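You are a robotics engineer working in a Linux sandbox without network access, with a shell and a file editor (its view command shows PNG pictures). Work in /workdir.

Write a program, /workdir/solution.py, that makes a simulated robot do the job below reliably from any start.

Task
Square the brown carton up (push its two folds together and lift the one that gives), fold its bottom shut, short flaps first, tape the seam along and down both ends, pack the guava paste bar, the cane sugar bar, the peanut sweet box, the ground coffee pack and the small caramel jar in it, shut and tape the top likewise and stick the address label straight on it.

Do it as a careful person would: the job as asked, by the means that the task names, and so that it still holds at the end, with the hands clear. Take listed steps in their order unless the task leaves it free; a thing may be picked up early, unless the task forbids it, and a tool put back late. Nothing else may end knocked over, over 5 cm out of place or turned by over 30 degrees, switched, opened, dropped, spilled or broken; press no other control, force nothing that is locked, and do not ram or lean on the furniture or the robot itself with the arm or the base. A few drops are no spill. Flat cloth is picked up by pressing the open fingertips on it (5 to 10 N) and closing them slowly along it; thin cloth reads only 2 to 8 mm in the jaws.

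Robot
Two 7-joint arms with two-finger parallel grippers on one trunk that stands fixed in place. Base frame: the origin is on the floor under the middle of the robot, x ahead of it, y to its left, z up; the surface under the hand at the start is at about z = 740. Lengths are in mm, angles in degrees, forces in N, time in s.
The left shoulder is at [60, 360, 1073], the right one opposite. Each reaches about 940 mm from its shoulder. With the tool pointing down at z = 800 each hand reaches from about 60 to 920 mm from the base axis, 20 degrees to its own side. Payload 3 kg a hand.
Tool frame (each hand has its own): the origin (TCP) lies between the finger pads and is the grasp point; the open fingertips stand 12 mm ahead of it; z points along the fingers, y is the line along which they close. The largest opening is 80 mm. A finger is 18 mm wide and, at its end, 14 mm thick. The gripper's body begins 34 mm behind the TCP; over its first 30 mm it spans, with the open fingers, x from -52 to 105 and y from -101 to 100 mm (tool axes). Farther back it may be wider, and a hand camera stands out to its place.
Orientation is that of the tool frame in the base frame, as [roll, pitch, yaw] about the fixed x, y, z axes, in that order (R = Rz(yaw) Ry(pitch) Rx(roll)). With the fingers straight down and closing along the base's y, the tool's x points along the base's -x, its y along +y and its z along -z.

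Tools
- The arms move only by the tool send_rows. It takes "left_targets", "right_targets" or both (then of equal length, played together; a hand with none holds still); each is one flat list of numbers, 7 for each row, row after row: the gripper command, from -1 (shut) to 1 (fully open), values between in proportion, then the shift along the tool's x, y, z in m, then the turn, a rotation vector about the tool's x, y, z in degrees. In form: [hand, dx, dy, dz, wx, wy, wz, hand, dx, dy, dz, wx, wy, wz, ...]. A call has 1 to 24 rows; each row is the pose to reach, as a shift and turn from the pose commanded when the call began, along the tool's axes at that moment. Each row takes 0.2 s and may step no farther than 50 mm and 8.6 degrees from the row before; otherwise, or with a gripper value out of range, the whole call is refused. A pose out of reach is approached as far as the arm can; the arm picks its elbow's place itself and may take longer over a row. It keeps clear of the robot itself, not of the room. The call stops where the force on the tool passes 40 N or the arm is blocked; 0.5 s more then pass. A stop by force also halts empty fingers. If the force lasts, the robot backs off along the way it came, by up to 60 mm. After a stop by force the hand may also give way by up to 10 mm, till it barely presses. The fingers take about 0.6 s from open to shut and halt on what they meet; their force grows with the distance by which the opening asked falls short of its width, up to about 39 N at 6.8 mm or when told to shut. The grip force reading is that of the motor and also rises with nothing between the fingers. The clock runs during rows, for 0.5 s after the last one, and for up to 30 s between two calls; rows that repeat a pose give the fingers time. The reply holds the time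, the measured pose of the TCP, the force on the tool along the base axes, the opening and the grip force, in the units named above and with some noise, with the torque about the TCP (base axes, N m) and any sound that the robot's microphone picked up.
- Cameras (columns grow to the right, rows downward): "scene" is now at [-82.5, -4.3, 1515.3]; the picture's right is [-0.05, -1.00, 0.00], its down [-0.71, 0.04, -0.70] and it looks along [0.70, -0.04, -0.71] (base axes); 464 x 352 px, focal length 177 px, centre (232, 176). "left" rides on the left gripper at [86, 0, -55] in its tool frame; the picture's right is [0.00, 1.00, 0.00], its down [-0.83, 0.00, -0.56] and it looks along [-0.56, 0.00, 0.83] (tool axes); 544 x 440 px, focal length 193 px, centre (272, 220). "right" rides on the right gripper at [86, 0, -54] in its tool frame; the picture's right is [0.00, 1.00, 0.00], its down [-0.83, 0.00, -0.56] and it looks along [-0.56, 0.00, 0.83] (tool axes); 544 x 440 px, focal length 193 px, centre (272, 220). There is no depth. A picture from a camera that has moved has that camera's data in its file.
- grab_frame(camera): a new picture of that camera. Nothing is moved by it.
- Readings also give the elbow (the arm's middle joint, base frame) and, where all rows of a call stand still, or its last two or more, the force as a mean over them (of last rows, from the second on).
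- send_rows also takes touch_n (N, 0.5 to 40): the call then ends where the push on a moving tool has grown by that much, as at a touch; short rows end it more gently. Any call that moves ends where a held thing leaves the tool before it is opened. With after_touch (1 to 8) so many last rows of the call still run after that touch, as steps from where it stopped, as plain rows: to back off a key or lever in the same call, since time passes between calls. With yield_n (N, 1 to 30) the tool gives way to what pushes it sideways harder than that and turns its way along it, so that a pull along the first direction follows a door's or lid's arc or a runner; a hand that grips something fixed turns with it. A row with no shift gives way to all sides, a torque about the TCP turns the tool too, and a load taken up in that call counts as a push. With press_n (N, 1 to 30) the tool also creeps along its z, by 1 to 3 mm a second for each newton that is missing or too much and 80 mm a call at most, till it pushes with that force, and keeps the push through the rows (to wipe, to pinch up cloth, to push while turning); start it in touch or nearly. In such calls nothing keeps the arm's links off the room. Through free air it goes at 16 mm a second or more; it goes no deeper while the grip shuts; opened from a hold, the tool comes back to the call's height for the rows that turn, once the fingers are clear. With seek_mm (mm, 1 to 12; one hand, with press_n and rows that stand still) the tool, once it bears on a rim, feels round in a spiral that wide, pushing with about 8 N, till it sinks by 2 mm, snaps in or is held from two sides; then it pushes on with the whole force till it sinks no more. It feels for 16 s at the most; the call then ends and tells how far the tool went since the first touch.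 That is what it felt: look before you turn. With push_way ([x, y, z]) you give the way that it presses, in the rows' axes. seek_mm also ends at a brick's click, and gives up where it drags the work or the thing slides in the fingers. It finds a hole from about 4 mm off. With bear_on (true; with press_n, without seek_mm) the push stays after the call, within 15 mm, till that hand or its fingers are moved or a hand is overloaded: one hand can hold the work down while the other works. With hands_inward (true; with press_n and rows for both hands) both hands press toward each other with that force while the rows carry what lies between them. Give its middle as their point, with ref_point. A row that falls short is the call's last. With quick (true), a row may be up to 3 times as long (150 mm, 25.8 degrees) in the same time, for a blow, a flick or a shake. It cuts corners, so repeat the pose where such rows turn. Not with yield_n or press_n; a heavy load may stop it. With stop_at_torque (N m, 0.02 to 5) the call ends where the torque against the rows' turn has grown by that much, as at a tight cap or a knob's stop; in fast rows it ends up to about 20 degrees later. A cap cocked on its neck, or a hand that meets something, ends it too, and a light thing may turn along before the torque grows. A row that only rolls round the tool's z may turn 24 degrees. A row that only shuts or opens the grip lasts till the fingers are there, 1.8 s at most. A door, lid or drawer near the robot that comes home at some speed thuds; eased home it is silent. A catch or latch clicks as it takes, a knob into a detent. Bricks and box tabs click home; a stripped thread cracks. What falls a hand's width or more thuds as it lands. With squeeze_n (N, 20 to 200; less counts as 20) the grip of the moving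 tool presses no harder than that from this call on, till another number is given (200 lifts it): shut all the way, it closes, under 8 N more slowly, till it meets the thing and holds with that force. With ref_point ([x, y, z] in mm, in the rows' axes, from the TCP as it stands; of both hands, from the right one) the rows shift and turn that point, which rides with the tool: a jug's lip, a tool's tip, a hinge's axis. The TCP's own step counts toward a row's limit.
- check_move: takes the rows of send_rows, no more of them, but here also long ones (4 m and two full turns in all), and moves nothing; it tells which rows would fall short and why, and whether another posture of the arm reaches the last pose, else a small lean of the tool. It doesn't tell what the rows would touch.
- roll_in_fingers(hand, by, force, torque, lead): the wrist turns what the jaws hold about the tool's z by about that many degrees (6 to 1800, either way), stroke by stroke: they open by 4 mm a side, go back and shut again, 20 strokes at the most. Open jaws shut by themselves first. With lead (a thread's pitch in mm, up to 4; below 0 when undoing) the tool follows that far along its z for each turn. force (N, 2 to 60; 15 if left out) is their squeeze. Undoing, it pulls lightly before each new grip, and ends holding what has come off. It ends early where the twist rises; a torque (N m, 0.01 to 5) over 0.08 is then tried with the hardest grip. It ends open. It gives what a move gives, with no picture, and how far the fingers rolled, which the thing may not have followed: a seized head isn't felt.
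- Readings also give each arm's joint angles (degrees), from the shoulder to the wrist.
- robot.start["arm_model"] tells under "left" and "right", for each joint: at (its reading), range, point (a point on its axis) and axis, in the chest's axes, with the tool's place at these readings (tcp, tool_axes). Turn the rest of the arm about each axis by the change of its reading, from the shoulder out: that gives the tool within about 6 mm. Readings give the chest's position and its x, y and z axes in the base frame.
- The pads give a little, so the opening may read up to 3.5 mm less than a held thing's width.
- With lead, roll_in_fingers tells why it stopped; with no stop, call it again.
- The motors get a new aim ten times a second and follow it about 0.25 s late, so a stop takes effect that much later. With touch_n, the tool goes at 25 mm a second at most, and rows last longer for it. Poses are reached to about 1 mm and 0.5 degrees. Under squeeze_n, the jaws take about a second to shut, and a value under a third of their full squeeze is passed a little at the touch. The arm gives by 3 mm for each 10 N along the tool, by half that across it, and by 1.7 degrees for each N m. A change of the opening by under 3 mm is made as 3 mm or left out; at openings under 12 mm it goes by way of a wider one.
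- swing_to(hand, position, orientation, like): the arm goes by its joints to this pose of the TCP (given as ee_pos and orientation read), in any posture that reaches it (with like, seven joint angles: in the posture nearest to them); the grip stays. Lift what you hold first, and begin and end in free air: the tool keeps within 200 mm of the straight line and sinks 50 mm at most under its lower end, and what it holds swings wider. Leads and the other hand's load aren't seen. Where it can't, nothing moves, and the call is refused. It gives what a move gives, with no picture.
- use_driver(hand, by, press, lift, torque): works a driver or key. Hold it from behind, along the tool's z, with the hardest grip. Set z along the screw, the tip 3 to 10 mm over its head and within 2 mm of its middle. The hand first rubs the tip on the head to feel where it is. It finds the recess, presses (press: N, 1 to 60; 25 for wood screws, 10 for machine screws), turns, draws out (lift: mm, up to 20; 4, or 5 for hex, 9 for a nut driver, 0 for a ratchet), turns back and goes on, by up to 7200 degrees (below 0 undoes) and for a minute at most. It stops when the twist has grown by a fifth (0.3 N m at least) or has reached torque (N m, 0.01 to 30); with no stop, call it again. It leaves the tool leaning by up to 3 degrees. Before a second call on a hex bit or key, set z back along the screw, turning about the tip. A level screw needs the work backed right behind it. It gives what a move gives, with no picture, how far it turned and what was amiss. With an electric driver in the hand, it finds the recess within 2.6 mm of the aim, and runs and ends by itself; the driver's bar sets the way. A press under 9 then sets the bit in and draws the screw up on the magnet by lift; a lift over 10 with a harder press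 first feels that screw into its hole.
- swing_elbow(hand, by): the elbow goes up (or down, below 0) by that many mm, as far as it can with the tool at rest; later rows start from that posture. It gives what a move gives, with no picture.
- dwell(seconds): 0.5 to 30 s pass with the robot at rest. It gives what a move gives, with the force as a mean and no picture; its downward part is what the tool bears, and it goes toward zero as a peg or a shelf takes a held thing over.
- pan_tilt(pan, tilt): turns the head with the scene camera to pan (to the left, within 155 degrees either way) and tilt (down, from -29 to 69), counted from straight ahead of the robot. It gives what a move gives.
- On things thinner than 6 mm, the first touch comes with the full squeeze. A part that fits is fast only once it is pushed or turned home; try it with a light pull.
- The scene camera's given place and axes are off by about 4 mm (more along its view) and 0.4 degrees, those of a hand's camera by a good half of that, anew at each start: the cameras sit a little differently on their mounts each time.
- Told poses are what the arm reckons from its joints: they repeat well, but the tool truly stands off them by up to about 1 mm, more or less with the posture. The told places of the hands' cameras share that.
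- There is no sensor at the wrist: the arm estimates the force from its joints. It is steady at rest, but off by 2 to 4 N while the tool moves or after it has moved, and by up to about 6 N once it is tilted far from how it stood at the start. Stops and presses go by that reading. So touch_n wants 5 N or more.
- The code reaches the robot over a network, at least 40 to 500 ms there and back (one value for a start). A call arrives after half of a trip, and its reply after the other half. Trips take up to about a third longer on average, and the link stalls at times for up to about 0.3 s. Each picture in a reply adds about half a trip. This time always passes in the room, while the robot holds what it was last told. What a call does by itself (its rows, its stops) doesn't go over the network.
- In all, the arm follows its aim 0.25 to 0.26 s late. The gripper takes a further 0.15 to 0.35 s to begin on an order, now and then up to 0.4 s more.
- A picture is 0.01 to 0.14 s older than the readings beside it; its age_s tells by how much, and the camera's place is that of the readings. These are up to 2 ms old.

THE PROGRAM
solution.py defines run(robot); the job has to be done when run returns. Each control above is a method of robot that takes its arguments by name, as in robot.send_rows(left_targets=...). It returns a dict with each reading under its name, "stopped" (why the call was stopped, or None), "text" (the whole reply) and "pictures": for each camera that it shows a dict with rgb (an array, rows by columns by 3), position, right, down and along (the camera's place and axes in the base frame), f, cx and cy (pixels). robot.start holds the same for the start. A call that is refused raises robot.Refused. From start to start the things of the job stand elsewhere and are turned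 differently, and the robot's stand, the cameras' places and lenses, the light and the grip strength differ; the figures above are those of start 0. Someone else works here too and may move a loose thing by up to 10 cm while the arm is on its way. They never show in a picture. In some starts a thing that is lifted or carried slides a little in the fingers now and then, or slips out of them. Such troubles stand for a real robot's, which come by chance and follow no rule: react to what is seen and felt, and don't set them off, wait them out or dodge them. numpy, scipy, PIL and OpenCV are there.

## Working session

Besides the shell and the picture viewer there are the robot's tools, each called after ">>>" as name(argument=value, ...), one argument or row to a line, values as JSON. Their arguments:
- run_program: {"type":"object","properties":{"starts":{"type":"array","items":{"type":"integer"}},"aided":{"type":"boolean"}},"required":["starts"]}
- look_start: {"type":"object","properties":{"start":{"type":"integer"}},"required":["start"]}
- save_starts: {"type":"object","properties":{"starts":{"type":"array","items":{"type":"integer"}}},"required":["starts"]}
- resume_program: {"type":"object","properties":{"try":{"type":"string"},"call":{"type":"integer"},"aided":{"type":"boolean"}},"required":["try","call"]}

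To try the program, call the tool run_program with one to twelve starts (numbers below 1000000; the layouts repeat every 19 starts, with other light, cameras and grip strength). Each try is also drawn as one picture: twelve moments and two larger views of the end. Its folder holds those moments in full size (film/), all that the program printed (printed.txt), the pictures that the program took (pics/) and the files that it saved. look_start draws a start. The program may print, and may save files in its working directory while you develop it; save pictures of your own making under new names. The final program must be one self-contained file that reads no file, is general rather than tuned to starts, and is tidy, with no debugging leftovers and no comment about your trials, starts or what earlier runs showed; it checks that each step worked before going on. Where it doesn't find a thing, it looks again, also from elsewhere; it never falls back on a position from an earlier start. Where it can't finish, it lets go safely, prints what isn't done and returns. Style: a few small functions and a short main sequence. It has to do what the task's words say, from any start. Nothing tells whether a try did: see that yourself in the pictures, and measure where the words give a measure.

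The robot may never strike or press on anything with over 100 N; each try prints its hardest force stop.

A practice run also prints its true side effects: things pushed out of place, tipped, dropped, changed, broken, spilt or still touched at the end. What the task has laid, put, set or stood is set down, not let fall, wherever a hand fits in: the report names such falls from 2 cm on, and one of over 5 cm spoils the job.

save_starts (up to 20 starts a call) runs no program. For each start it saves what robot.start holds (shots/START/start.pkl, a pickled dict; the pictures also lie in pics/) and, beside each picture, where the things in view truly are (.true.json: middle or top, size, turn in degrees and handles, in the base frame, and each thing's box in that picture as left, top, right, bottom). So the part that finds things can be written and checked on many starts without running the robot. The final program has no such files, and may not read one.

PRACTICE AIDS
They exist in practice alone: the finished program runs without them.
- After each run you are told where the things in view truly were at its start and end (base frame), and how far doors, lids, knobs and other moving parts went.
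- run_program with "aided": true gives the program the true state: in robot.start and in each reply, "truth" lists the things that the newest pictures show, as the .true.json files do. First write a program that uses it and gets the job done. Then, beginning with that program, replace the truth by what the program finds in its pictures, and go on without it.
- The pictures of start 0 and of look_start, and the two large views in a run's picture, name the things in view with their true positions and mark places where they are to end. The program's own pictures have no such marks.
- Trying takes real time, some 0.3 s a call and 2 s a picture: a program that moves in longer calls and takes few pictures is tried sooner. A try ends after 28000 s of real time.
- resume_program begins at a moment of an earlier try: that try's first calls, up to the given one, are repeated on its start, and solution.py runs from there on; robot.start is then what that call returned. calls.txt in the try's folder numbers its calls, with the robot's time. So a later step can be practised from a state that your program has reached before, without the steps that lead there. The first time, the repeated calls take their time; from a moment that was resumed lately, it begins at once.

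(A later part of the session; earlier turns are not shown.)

View /workdir/pics/all_right.png

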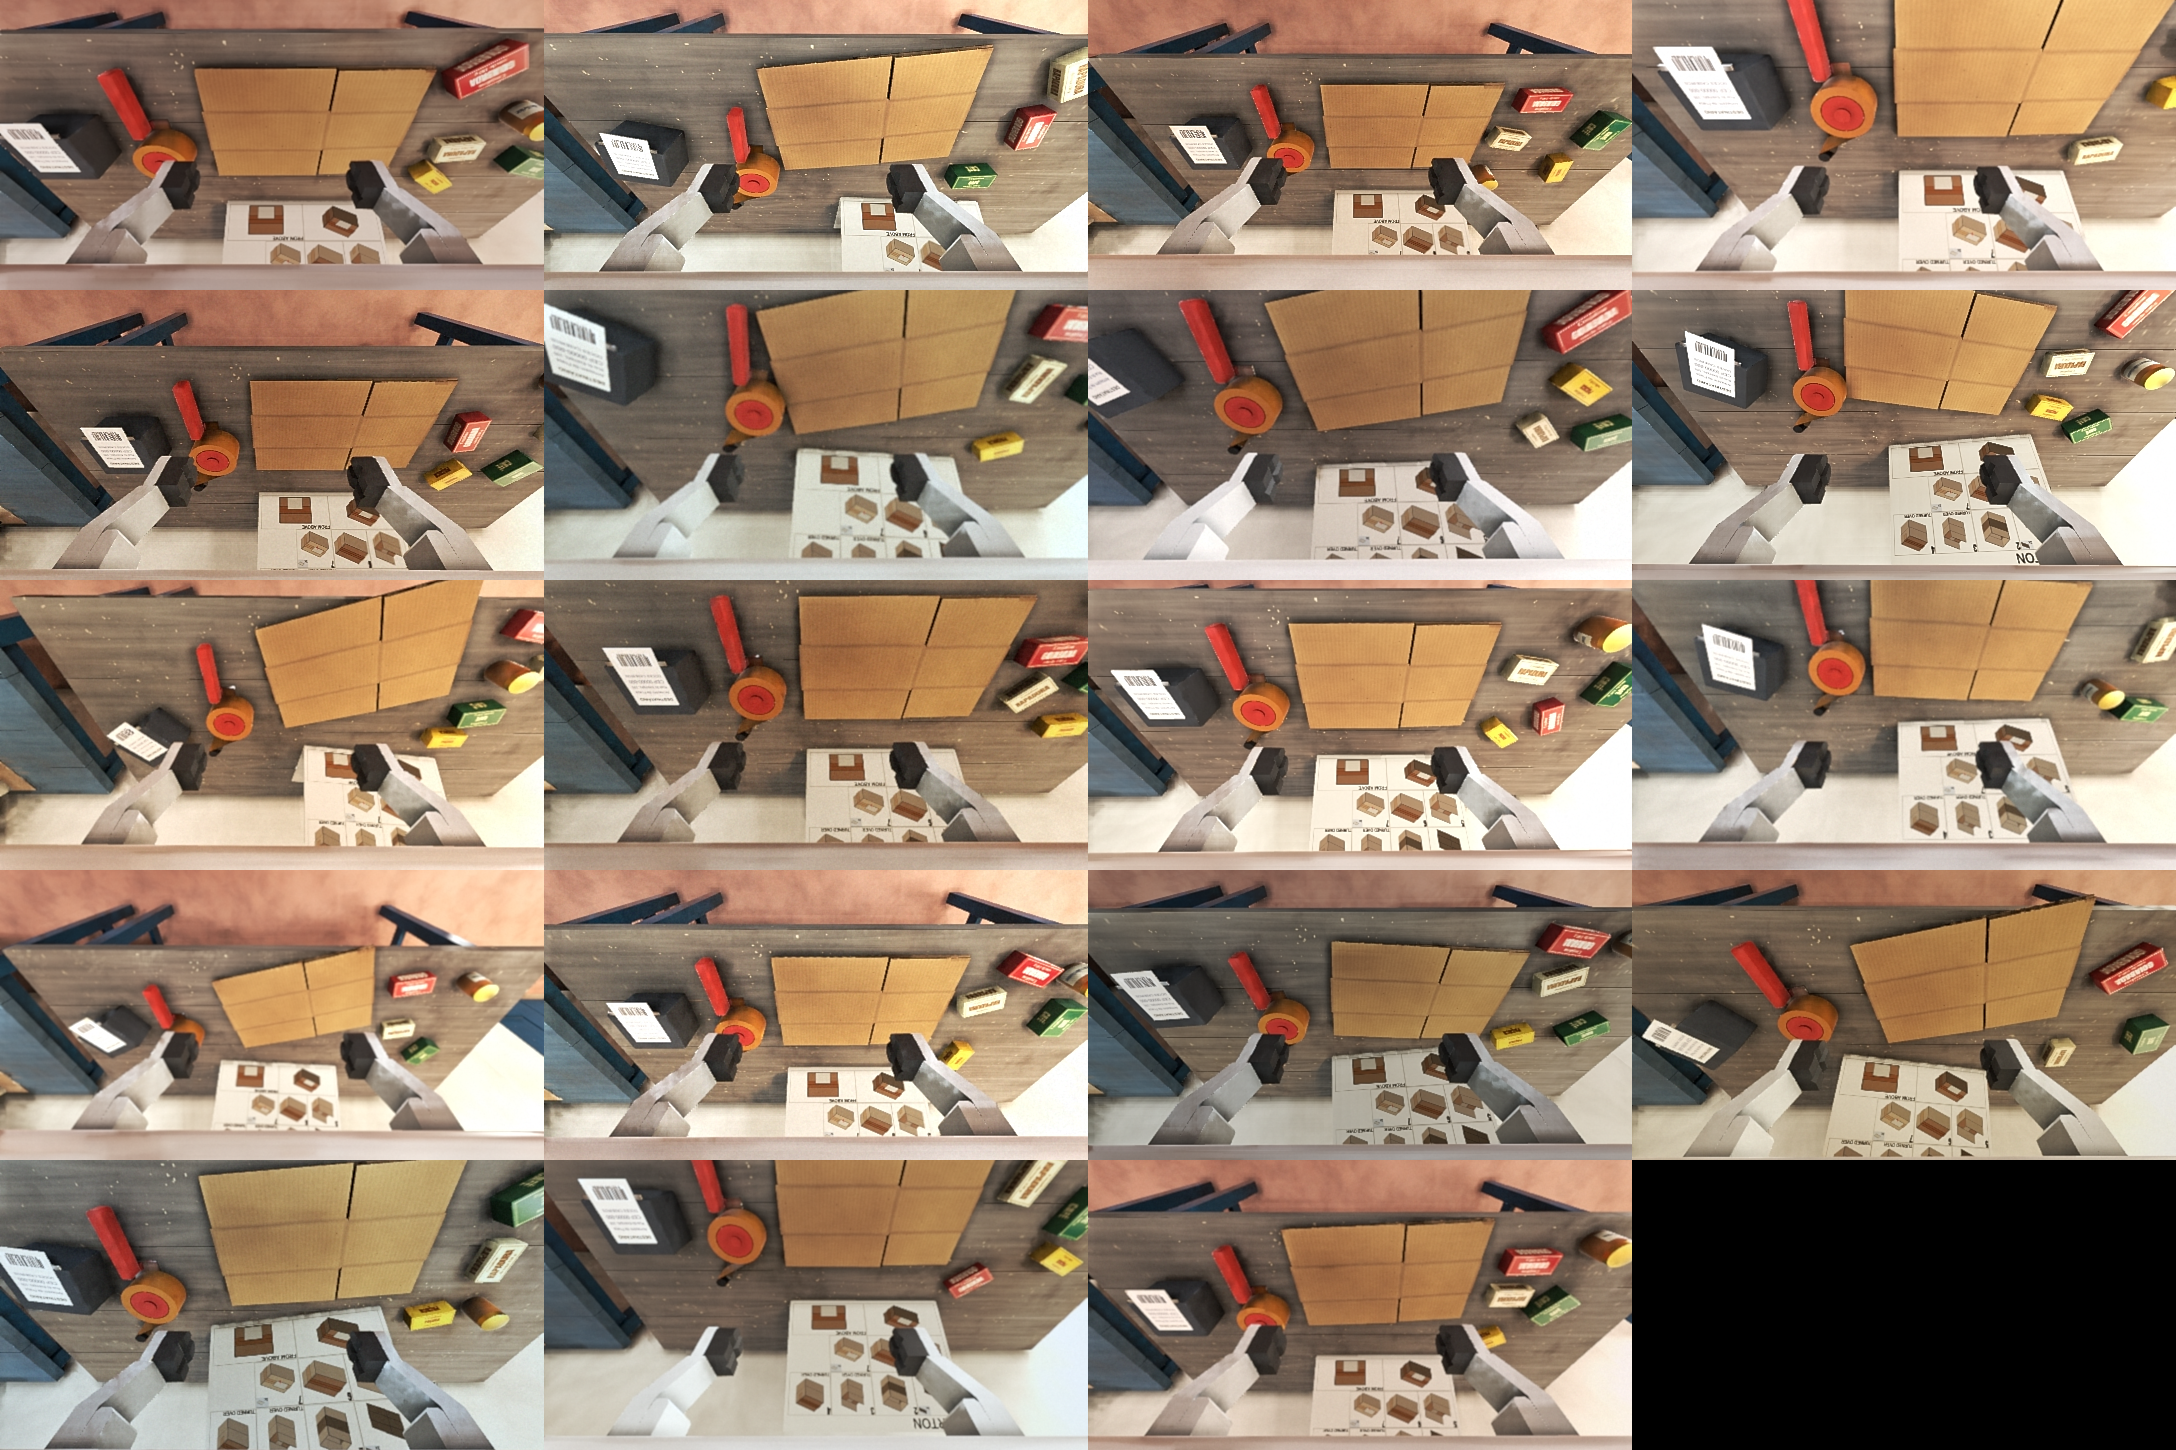

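View /workdir/pics/s0.png

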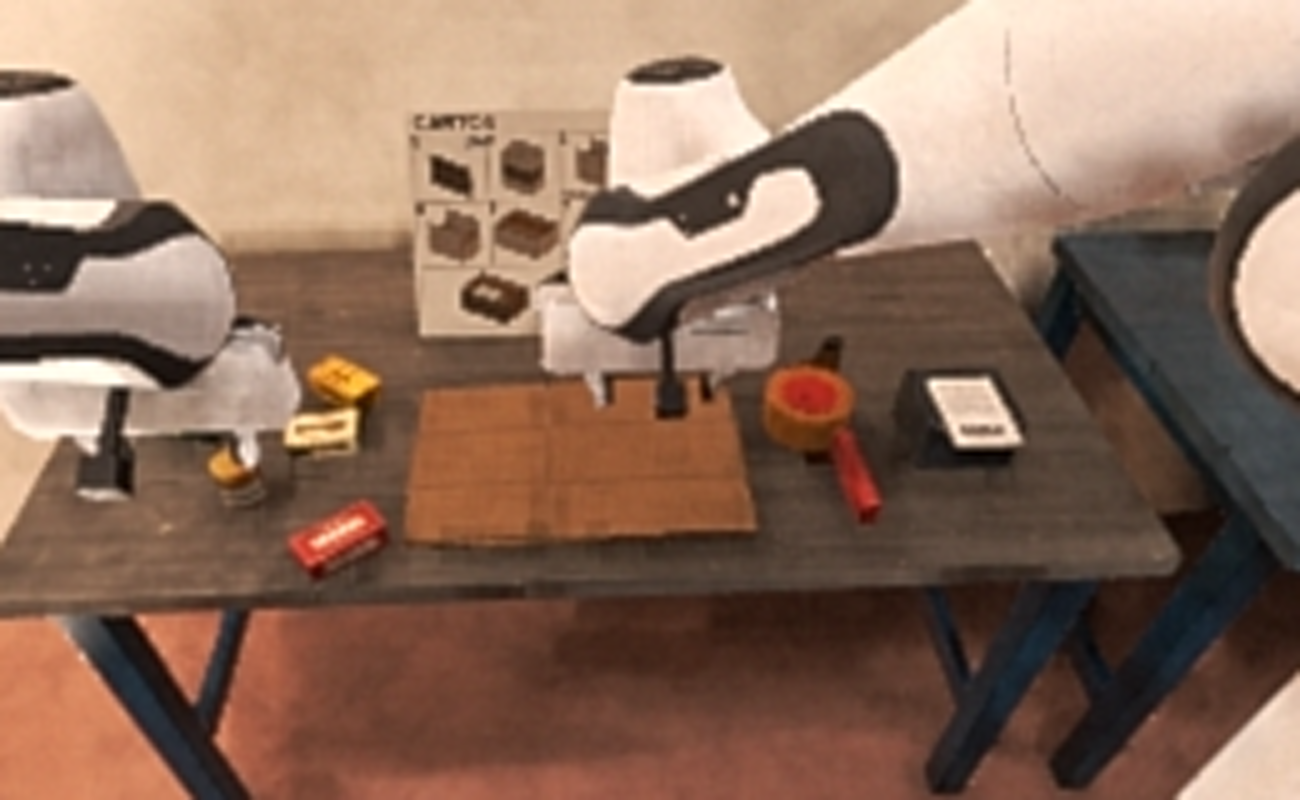

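```bash
mkdir -p /workdir/dev && cd /workdir/dev && cat > lib0.py <<'E'
import numpy as np, cv2
from scipy.spatial.transform import Rotation as Rot
DOWN = np.diag([-1.0, 1.0, -1.0])
def rot(axis, deg):
    a = {'x': (1,0,0), 'y': (0,1,0), 'z': (0,0,1)}.get(axis, axis) if isinstance(axis, str) else axis
    a = np.array(a, float)
    return Rot.from_rotvec(a/np.linalg.norm(a)*np.radians(deg)).as_matrix()
def unit(v):
    v = np.array(v, float); return v/np.linalg.norm(v)
def frame(z, x):
    z = unit(z); x = np.array(x, float); x = unit(x - z*(x@z))
    return np.column_stack([x, np.cross(z, x), z])
class Bot:
    def __init__(s, robot):
        s.r = robot; s.last = robot.start; s.cmd = {}; s.grip = {}
        for h in ('left','right'):
            s.sync(h); s.grip[h] = s.last[h+'_width']/40-1 if s.last[h+'_finger_force']<8 else -1.0
            s.grip[h] = float(np.clip(s.grip[h],-1,1))
    def pose(s, h):
        return np.array(s.last[h+'_ee_pos'], float), Rot.from_euler('xyz', s.last[h+'_orientation'], degrees=True).as_matrix()
    def force(s,h): return np.array(s.last[h+'_force'],float)
    def sync(s, h): s.cmd[h] = s.pose(h)
    def play(s, paths, **kw):
        """paths: {hand: [(p, R, grip)...]}"""
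        n = len(next(iter(paths.values())))
        for i in range(0, n, 24):
            args = {}
            for h, path in paths.items():
                p0, R0 = s.cmd[h]; rows = []
                for p, R, g in path[i:i+24]:
                    rows += [float(g), *(R0.T@(p-p0)/1000), *Rot.from_matrix(R0.T@R).as_rotvec(degrees=True)]
                args[h+'_targets'] = [round(float(v),6) for v in rows]
            s.last = s.r.send_rows(**args, **kw)
            for h, path in paths.items():
                p, R, g = path[i:i+24][-1]; s.cmd[h] = (p, R); s.grip[h] = g
                if s.last['stopped'] or 'press_n' in kw or 'yield_n' in kw or np.linalg.norm(s.pose(h)[0]-p)>15: s.sync(h)
            if s.last['stopped']: break
        return s.last
    def line(s, a, b, n):
        w = Rot.from_matrix(a[1].T@b[1]).as_rotvec()
        return [(a[0]+(b[0]-a[0])*k/n, a[1]@Rot.from_rotvec(w*k/n).as_matrix(), b[2]) for k in range(1, n+1)]
    def go(s, step=40, turn=8, **goals):
        """left=[(p,R,g),...] way points; None keeps"""
        kw = {k: goals.pop(k) for k in list(goals) if k not in ('left','right')}
        goals = {h: (g if isinstance(g, list) else [g]) for h, g in goals.items()}
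        cur = {h: (*s.cmd[h], s.grip[h]) for h in goals}
        paths = {h: [] for h in goals}
        for i in range(max(map(len, goals.values()))):
            nxt = {}; n = 1
            for h in goals:
                w = goals[h][min(i, len(goals[h])-1)]; w = tuple(w)+(None,)*(3-len(w))
                nxt[h] = (cur[h][0] if w[0] is None else np.array(w[0], float), cur[h][1] if w[1] is None else w[1], cur[h][2] if w[2] is None else w[2])
                n = max(n, np.linalg.norm(nxt[h][0]-cur[h][0])/step, np.degrees(Rot.from_matrix(cur[h][1].T@nxt[h][1]).magnitude())/turn)
            for h in goals: paths[h] += s.line(cur[h], nxt[h], int(np.ceil(n-1e-6)))
            cur = nxt
        return s.play(paths, **kw)
    def say(s, tag=''):
        l = s.last
        print(f"[{tag}] t={l['t']} stop={l['stopped']}")
        for h in ('left','right'):
            print('   ', h[0], l[h+'_ee_pos'], l[h+'_orientation'], 'F', l[h+'_force'], 'T', l[h+'_wrist_torque'], 'w', l[h+'_width'], l[h+'_finger_force'], 'q', [round(v) for v in l[h+'_joint angles']], 'err', np.round(s.pose(h)[0]-s.cmd[h][0],1))
        extra = [x for x in l['text'].split('\n') if not x.startswith(('t:','left_','right_','chest','head'))]
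        if extra: print('    ', extra)
    def truth(s, full=False):
        for t in s.last.get('truth', []):
            if full: print('     ', {k:v for k,v in t.items() if k not in ('box','moves','shut_open')})
            elif 'carton' in t['name'] : print('     ', t['name'], t.get('centre',t.get('top')), t.get('now',''), t.get('yaw',''), t.get('tilt',''))
    def snap(s, cam):
        r = s.r.grab_frame(camera=cam)
        if 'truth' in r: s.last['truth'] = r['truth']
        return r['pictures'][cam]
    def cam_pose(s, eye, at, up=(0,0,1)):
        """tool pose so that hand camera is at eye looking at `at`; picture down ~ toward -up or so"""
        al = unit(np.array(at,float)-eye); dn = np.array(up,float); dn = unit(dn-al*(dn@al)); rt = np.cross(dn, al)
        C = np.column_stack([rt, dn, al]); Ct = np.column_stack([[0,1,0],[-0.8272,0,-0.562],[-0.562,0,0.8272]])
        R = C@Ct.T
        return np.array(eye,float)-R@np.array([86,0,-55.]), R
E
cat > e1.py <<'E'
def run(robot):
    b = Bot(robot)
    print(robot.start.keys()); print(robot.start.get('truth'))
    print([a for a in dir(robot) if not a.startswith('_')])
    r=b.go(left=((450,450,1050),DOWN,1), right=((600,-100,1050),DOWN,1)); b.say('a'); print(r.keys(), r['pictures'].keys())
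    b.snap('scene')
    for eye,at in [((760,60,1000),(1020,60,900)),((840,60,980),(1020,60,930)),((850,120,960),(1020,120,940)),((850,0,960),(1020,0,940))]:
        b.go(right=b.cam_pose(np.array(eye,float),at)); b.say('sheet'); b.snap('right')
    b.go(right=((650,-200,1050),DOWN,1))
    for eye,at,up in [((700,-316,980),(701,-316,740),(1,0,0)),((760,-316,930),(761,-316,740),(1,0,0)),((600,-316,900),(720,-316,770),(1,0,0)),((740,-170,900),(740,-316,770),(0,0,1)),((740,-420,950),(740,-316,770),(0,0,1)),((680,-485,980),(681,-485,770),(1,0,0)),((560,-485,900),(680,-485,800),(1,0,0))]:
        p,R=b.cam_pose(np.array(eye,float),at,up); print(p)
        b.go(right=[(b.cmd['right'][0]*[1,1,0]+[0,0,1000],None),(p*[1,1,0]+[0,0,1000],R),(p,R)]); b.say('gun'); b.snap('right')
    b.go(right=[(b.cmd['right'][0]*[1,1,0]+[0,0,1000],None)])
E
cat > mk.sh <<'E'
#!/bin/bash
cd /workdir/dev; cat "$@" > ../solution.py; python3 -m py_compile ../solution.py && echo built
E
chmod +x mk.sh; ./mk.sh lib0.py e1.py
```

```text
built
```

>>> run_program(
  starts=[0],
  aided=true,
)

```text
start 0: the program crashed; ended at 30 s after 21 calls; force stops 0; side effects: none; picture: runs/003_start0/film.png
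truly, at the start (base frame, mm): guava paste bar middle [575.0, 258.0, 756.0], turned -54.0 degrees; brown carton inside top [665.0, 75.0, 828.0], turned -90.0 degrees; cane sugar bar middle [755.0, 309.0, 754.0], turned -83.0 degrees; peanut sweet box middle [847.0, 295.0, 757.0], turned 52.0 degrees; ground coffee pack middle [794.0, 488.0, 759.0], turned 75.0 degrees; small caramel jar middle [665.0, 386.0, 770.0], turned -84.0 degrees; address label middle [695.0, -485.0, 815.0], turned -90.0 degrees; brown carton back bottom flap middle [616.0, -95.0, 752.0], turned to 0.0 degrees (shut 90.0, open 0.0); brown carton right bottom flap middle [620.0, -130.0, 745.0], turned to -0.0 degrees (shut 90.0, open 0.0); brown carton back wall middle [710.0, -95.0, 752.0], turned to 178.0 degrees (shut 90.0, open 0.0); brown carton front bottom flap middle [616.0, 75.0, 742.0], turned to 0.0 degrees (shut 90.0, open 0.0); brown carton left bottom flap middle [620.0, 110.0, 749.0], turned to 0.0 degrees (shut 90.0, open 0.0); brown carton left wall middle [710.0, 110.0, 749.0], turned to 2.0 degrees (shut 90.0, open 0.0); brown carton back top flap middle [804.0, -95.0, 752.0], turned to 0.0 degrees (shut 90.0, open 0.0); red tape gun middle [724.0, -316.0, 769.0], turned 2.0 degrees; brown carton front top flap middle [804.0, 75.0, 742.0], turned to 0.0 degrees (shut 90.0, open 0.0)
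truly, at the end (base frame, mm): guava paste bar middle [575.0, 258.0, 756.0], turned -54.0 degrees; brown carton inside top [665.0, 75.0, 828.0], turned -90.0 degrees; cane sugar bar middle [755.0, 309.0, 754.0], turned -83.0 degrees; peanut sweet box middle [847.0, 295.0, 757.0], turned 52.0 degrees; ground coffee pack middle [794.0, 488.0, 759.0], turned 75.0 degrees; small caramel jar middle [665.0, 386.0, 770.0], turned -84.0 degrees; address label middle [695.0, -485.0, 815.0], turned -90.0 degrees; red tape gun middle [724.0, -316.0, 769.0], turned 2.0 degrees; label feeder middle [721.0, -485.0, 777.0], turned -90.0 degrees; brown carton right top flap middle [800.0, -130.0, 745.0], turned to -0.0 degrees (shut 90.0, open 0.0); brown carton back wall middle [710.0, -95.0, 752.0], turned to 178.0 degrees (shut 90.0, open 0.0); brown carton back top flap middle [804.0, -95.0, 752.0], turned to 0.0 degrees (shut 90.0, open 0.0); brown carton right bottom flap middle [620.0, -130.0, 745.0], turned to -0.0 degrees (shut 90.0, open 0.0); brown carton back bottom flap middle [616.0, -95.0, 752.0], turned to 0.0 degrees (shut 90.0, open 0.0)
truly, parts that move: brown carton back bottom flap turns from 90 (shut) to 0 (open) degrees: 0 at the start, 0 to 0 on the way, 0 at the end; brown carton right bottom flap turns from 90 (shut) to 0 (open) degrees: -0 at the start, -0 to -0 on the way, -0 at the end; brown carton back wall turns from 90 (shut) to 0 (open) degrees: 178 at the start, 178 to 178 on the way, 178 at the end; brown carton front bottom flap turns from 90 (shut) to 0 (open) degrees: 0 at the start, 0 to 0 on the way, 0 at the end; brown carton left bottom flap turns from 90 (shut) to 0 (open) degrees: 0 at the start, 0 to 0 on the way, 0 at the end; brown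 carton left wall turns from 90 (shut) to 0 (open) degrees: 2 at the start, 2 to 2 on the way, 2 at the end; brown carton back top flap turns from 90 (shut) to 0 (open) degrees: 0 at the start, 0 to 0 on the way, 0 at the end; brown carton front top flap turns from 90 (shut) to 0 (open) degrees: 0 at the start, 0 to 0 on the way, 0 at the end
00.72246756 -316.          836.38502923]
[gun] t=16.4 stop=None
    l [450.4, 450.3, 1050.0] [180.0, 0.1, -180.0] F [1.8, 1.0, -1.8] T [0.0, -0.04, 0.03] w 80.0 0.1 q [-4, -25, -8, 147, -4, 57, -10] err [0.4 0.3 0. ]
    r [732.9, -305.2, 999.2] [-179.9, -30.3, -179.9] F [0.7, -1.0, -3.2] T [-0.16, 0.23, 0.01] w 80.0 0.1 q [7, 66, -11, 23, 11, 122, 2] err [0. 0. 0.]
     ['right hand out of reach, approached as far as the arm can: row 2 (row 2: the arm is stretched; short by 34.0 mm and 2.0 degrees)', "right joints allow a turn about the tool's z of: [120.0, -220.0]"]
[ 693.20222021 -316.          858.34152831]
[gun] t=19.9 stop=None
    l [450.4, 450.6, 1049.9] [180.0, 0.1, -180.0] F [1.3, 0.9, -0.8] T [-0.09, -0.01, 0.06] w 80.0 0.0 q [-4, -25, -8, 147, -4, 57, -10] err [ 0.4  0.6 -0.1]
    r [692.8, -315.7, 858.1] [180.0, 8.3, 179.9] F [-0.3, -2.0, 0.7] T [-0.07, 0.13, 0.12] w 80.0 0.0 q [15, 29, -11, 115, 9, 28, -2] err [-0.4  0.3 -0.2]
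     ["right joints allow a turn about the tool's z of: [150.0, -250.0]"]
[ 740.         -266.82729667  867.64947086]
[gun] t=25.1 stop=None
    l [450.1, 450.5, 1050.1] [180.0, 0.2, -180.0] F [0.3, 1.6, -1.4] T [-0.2, 0.0, 0.12] w 80.0 0.1 q [-4, -25, -8, 147, -4, 57, -10] err [0.1 0.5 0.1]
    r [740.5, -266.9, 868.2] [-180.0, 14.0, 90.0] F [-1.8, 0.0, -2.4] T [-0.29, -0.22, 0.08] w 80.0 0.1 q [32, 43, -26, 92, 4, 52, 99] err [ 0.5 -0.1  0.6]
     ["right joints allow a turn about the tool's z of: [40.0, -330.0]"]
[ 740.         -338.22689434  888.88337945]
Traceback (most recent call last):
  File "solution.py", line 89, in run
    b.go(right=[(b.cmd['right'][0]*[1,1,0]+[0,0,1000],None),(p*[1,1,0]+[0,0,1000],R),(p,R)]); b.say('gun'); b.snap('right')
    ~~~~^^^^^^^^^^^^^^^^^^^^^^^^^^^^^^^^^^^^^^^^^^^^^^^^^^^^^^^^^^^^^^^^^^^^^^^^^^^^^^^^^^^^
  File "solution.py", line 56, in go
    return s.play(paths, **kw)
           ~~~~~~^^^^^^^^^^^^^
  File "solution.py", line 33, in play
    s.last = s.r.send_rows(**args, **kw)
             ~~~~~~~~~~~~~^^^^^^^^^^^^^^
Refused: row 1 steps farther than a row can; nothing moved
```

```bash
cd /workdir; ls runs/003_start0 runs/003_start0/*/; head -c 6000 runs/003_start0/printed.txt | cut -c1-600; cat runs/003_start0/calls.txt
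```

```text
runs/003_start0:
calls.txt
film
film.png
pics
printed.txt
solution.py

runs/003_start0/film/:
00_0s.png
01_2s.png
02_2s.png
03_8s.png
04_8s.png
05_15s.png
06_15s.png
07_20s.png
08_20s.png
09_25s.png
10_25s.png
11_30s.png

runs/003_start0/pics/:
000_left.json
000_left.png
000_right.json
000_right.png
000_scene.json
000_scene.png
002_scene.json
002_scene.png
004_right.json
004_right.png
006_right.json
006_right.png
009_right.json
009_right.png
011_right.json
011_right.png
015_right.json
015_right.png
017_right.json
017_right.png
020_right.json
020_right.png
023_right.json
023_right.png
dict_keys(['stopped', 'text', 't', 'left_ee_pos', 'left_orientation', 'left_force', 'left_wrist_torque', 'left_width', 'left_finger_force', 'left_joint angles', 'left_elbow', 'right_ee_pos', 'right_orientation', 'right_force', 'right_wrist_torque', 'right_width', 'right_finger_force', 'right_joint angles', 'right_elbow', 'chest position', 'chest axes', 'head pan, tilt', 'truth', 'pictures', 'arm_model'])
[{'name': 'guava paste bar', 'centre': [575.0, 258.0, 756.0], 'size': [95.0, 48.0, 32.0], 'yaw': -54.0, 'tilt': 0, 'foot_top_z': [740.0, 772.0]}, {'name': 'brown carton inside', 'top': [665.0, 75.0, 828.0], 'size': [228.0, 158.0], 'yaw': -90.0}, {'name': 'cane sugar bar', 'centre': [755.0, 309.0, 754.0], 'size': [85.0, 50.0, 28.0], 'yaw': -83.0, 'tilt': 0, 'foot_top_z': [740.0, 768.0]}, {'name': 'peanut sweet box', 'centre': [847.0, 295.0, 757.0], 'size': [90.0, 45.0, 34.0], 'yaw': 52.0, 'tilt': 0, 'foot_top_z': [740.0, 774.0]}, {'name': 'ground coffee pack', 'centre': [794.0, 488.0, 759.0], '
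['Refused', 'start']
[a] t=1.5 stop=None
    l [449.9, 450.7, 1050.5] [-179.8, 0.1, 179.9] F [1.1, 0.1, -0.9] T [-0.04, -0.13, -0.09] w 80.0 0.1 q [-4, -25, -9, 147, -4, 57, -10] err [-0.1  0.7  0.5]
    r [599.8, -100.1, 1050.5] [180.0, 0.0, 180.0] F [-1.6, -0.8, -2.8] T [-0.19, -0.2, 0.06] w 80.0 0.1 q [23, 10, 3, 109, -1, 61, 26] err [-0.2 -0.1  0.5]
     ["left joints allow a turn about the tool's z of: [240.0, -180.0]", "right joints allow a turn about the tool's z of: [90.0, -240.0]"]
dict_keys(['stopped', 'text', 't', 'left_ee_pos', 'left_orientation', 'left_force', 'left_wrist_torque', 'left_width', 'left_finger_force', 'left_joint angles', 'left_elbow', 'right_ee_pos', 'right_orientation', 'right_force', 'right_wrist_torque', 'right_width', 'right_finger_force', 'right_joint angles', 'right_elbow', "left joints allow a turn about the tool's z of", "right joints allow a turn about the tool's z of", 'chest position', 'chest axes', 'head pan, tilt', 'truth', 'pictures']) dict_keys([])
[sheet] t=4.8 stop=None
    l [449.9, 450.6, 1050.0] [180.0, 0.1, -180.0] F [1.5, -0.1, -0.7] T [0.03, -0.16, 0.0] w 80.0 0.0 q [-4, -25, -8, 147, -4, 57, -10] err [-0.1  0.6  0. ]
    r [852.0, 54.3, 1004.8] [179.7, 33.6, 179.7] F [-0.9, -0.4, -0.1] T [-0.15, -0.09, 0.08] w 80.0 0.0 q [32, 71, -6, 26, -13, 55, 36] err [-10.   -5.7   0.9]
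     ['right hand out of reach, approached as far as the arm can: row 8 (row 8: the arm is stretched; short by 11.0 mm and 1.0 degrees)', "right joints allow a turn about the tool's z of: [80.0, -250.0]"]
[sheet] t=6.1 stop=None
    l [450.2, 450.5, 1050.0] [180.0, 0.1, -180.0] F [1.5, -0.1, -0.8] T [0.03, -0.18, 0.0] w 80.0 0.0 q [-4, -25, -8, 147, -4, 57, -10] err [0.2 0.5 0. ]
    r [852.2, 54.2, 1005.0] [179.7, 33.6, 179.7] F [-0.7, -0.3, -0.2] T [-0.16, -0.08, 0.08] w 80.0 0.0 q [32, 71, -6, 26, -13, 55, 36] err [0. 0. 0.]
     ['right hand out of reach, approached as far as the arm can: row 1 (row 1: the arm is stretched; short by 39.0 mm and 3.0 degrees)', "right joints allow a turn about the tool's z of: [90.0, -250.0]"]
[sheet] t=7.5 stop=None
    l [450.2, 450.4, 1050.0] [180.0, 0.1, -180.0] F [1.4, 0.0, -0.6] T [0.02, -0.19, 0.0] w 80.0 0.0 q [-4, -25, -8, 147, -4, 57, -10] err [0.2 0.4 0. ]
    r [852.6, 53.8, 1003.8] [179.7, 33.7, 179.7] F [-1.1, -0.7, 0.2] T [-0.14, -0.09, 0.22] w 80.0 0.0 q [32, 71, -7, 26, -13, 54, 36] err [0. 0. 0.]
     ['right hand out of reach, approached as far as the arm can: row 1 (row 1: the arm is stretched; short by 39.0 mm and 5.0 degrees)', "right joints allow a turn about the tool's z of: [90.0, -250.0]"]
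[sheet] t=8.9 stop=None
    l [450.2, 450.4, 1050.0] [180.0, 0.1, -180.0] F [1.6, 0.0, -0.4] T [0.0, 
1 1.5 s send_rows
2 1.7 s grab_frame
3 4.8 s send_rows
4 5.0 s grab_frame
5 6.1 s send_rows
6 6.3 s grab_frame
7 7.5 s send_rows
8 7.8 s grab_frame
9 8.9 s send_rows
10 9.2 s grab_frame
11 12.3 s send_rows
12 14.7 s send_rows
13 14.9 s grab_frame
14 16.4 s send_rows
15 16.6 s grab_frame
16 19.9 s send_rows
17 20.2 s grab_frame
18 25.1 s send_rows
19 25.3 s grab_frame
20 29.6 s send_rows
```

```bash
cd /workdir; cat > dev/mont.py <<'E'
import sys,cv2,numpy as np
# mont.py out scale cols [r] files...
out,scale,cols=sys.argv[1],float(sys.argv[2]),int(sys.argv[3]); fs=sys.argv[4:]
flip=fs[0]=='r'
if flip: fs=fs[1:]
ims=[cv2.imread(f) for f in fs]
H=max(i.shape[0] for i in ims);W=max(i.shape[1] for i in ims)
o=[]
for f,i in zip(fs,ims):
    if flip and 'scene' not in f: i=i[::-1,::-1]
    c=np.zeros((H,W,3),np.uint8);c[:i.shape[0],:i.shape[1]]=i
    c=cv2.resize(c,None,fx=scale,fy=scale,interpolation=cv2.INTER_CUBIC if scale>1 else cv2.INTER_AREA)
    cv2.putText(c,f.split('/')[-1][:-4],(3,14),0,0.5,(0,255,0),1)
    o.append(c)
while len(o)%cols:o.append(o[0]*0)
cv2.imwrite(out,np.vstack([np.hstack(o[i:i+cols]) for i in range(0,len(o),cols)]))
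E
P=runs/003_start0/pics; python3 dev/mont.py pics/m.png 2.5 1 r $P/004_right.png;  python3 dev/mont.py pics/m2.png 1.6 2 r $P/0{15,17,20,23}_right.png
```

```text
(no output)
```

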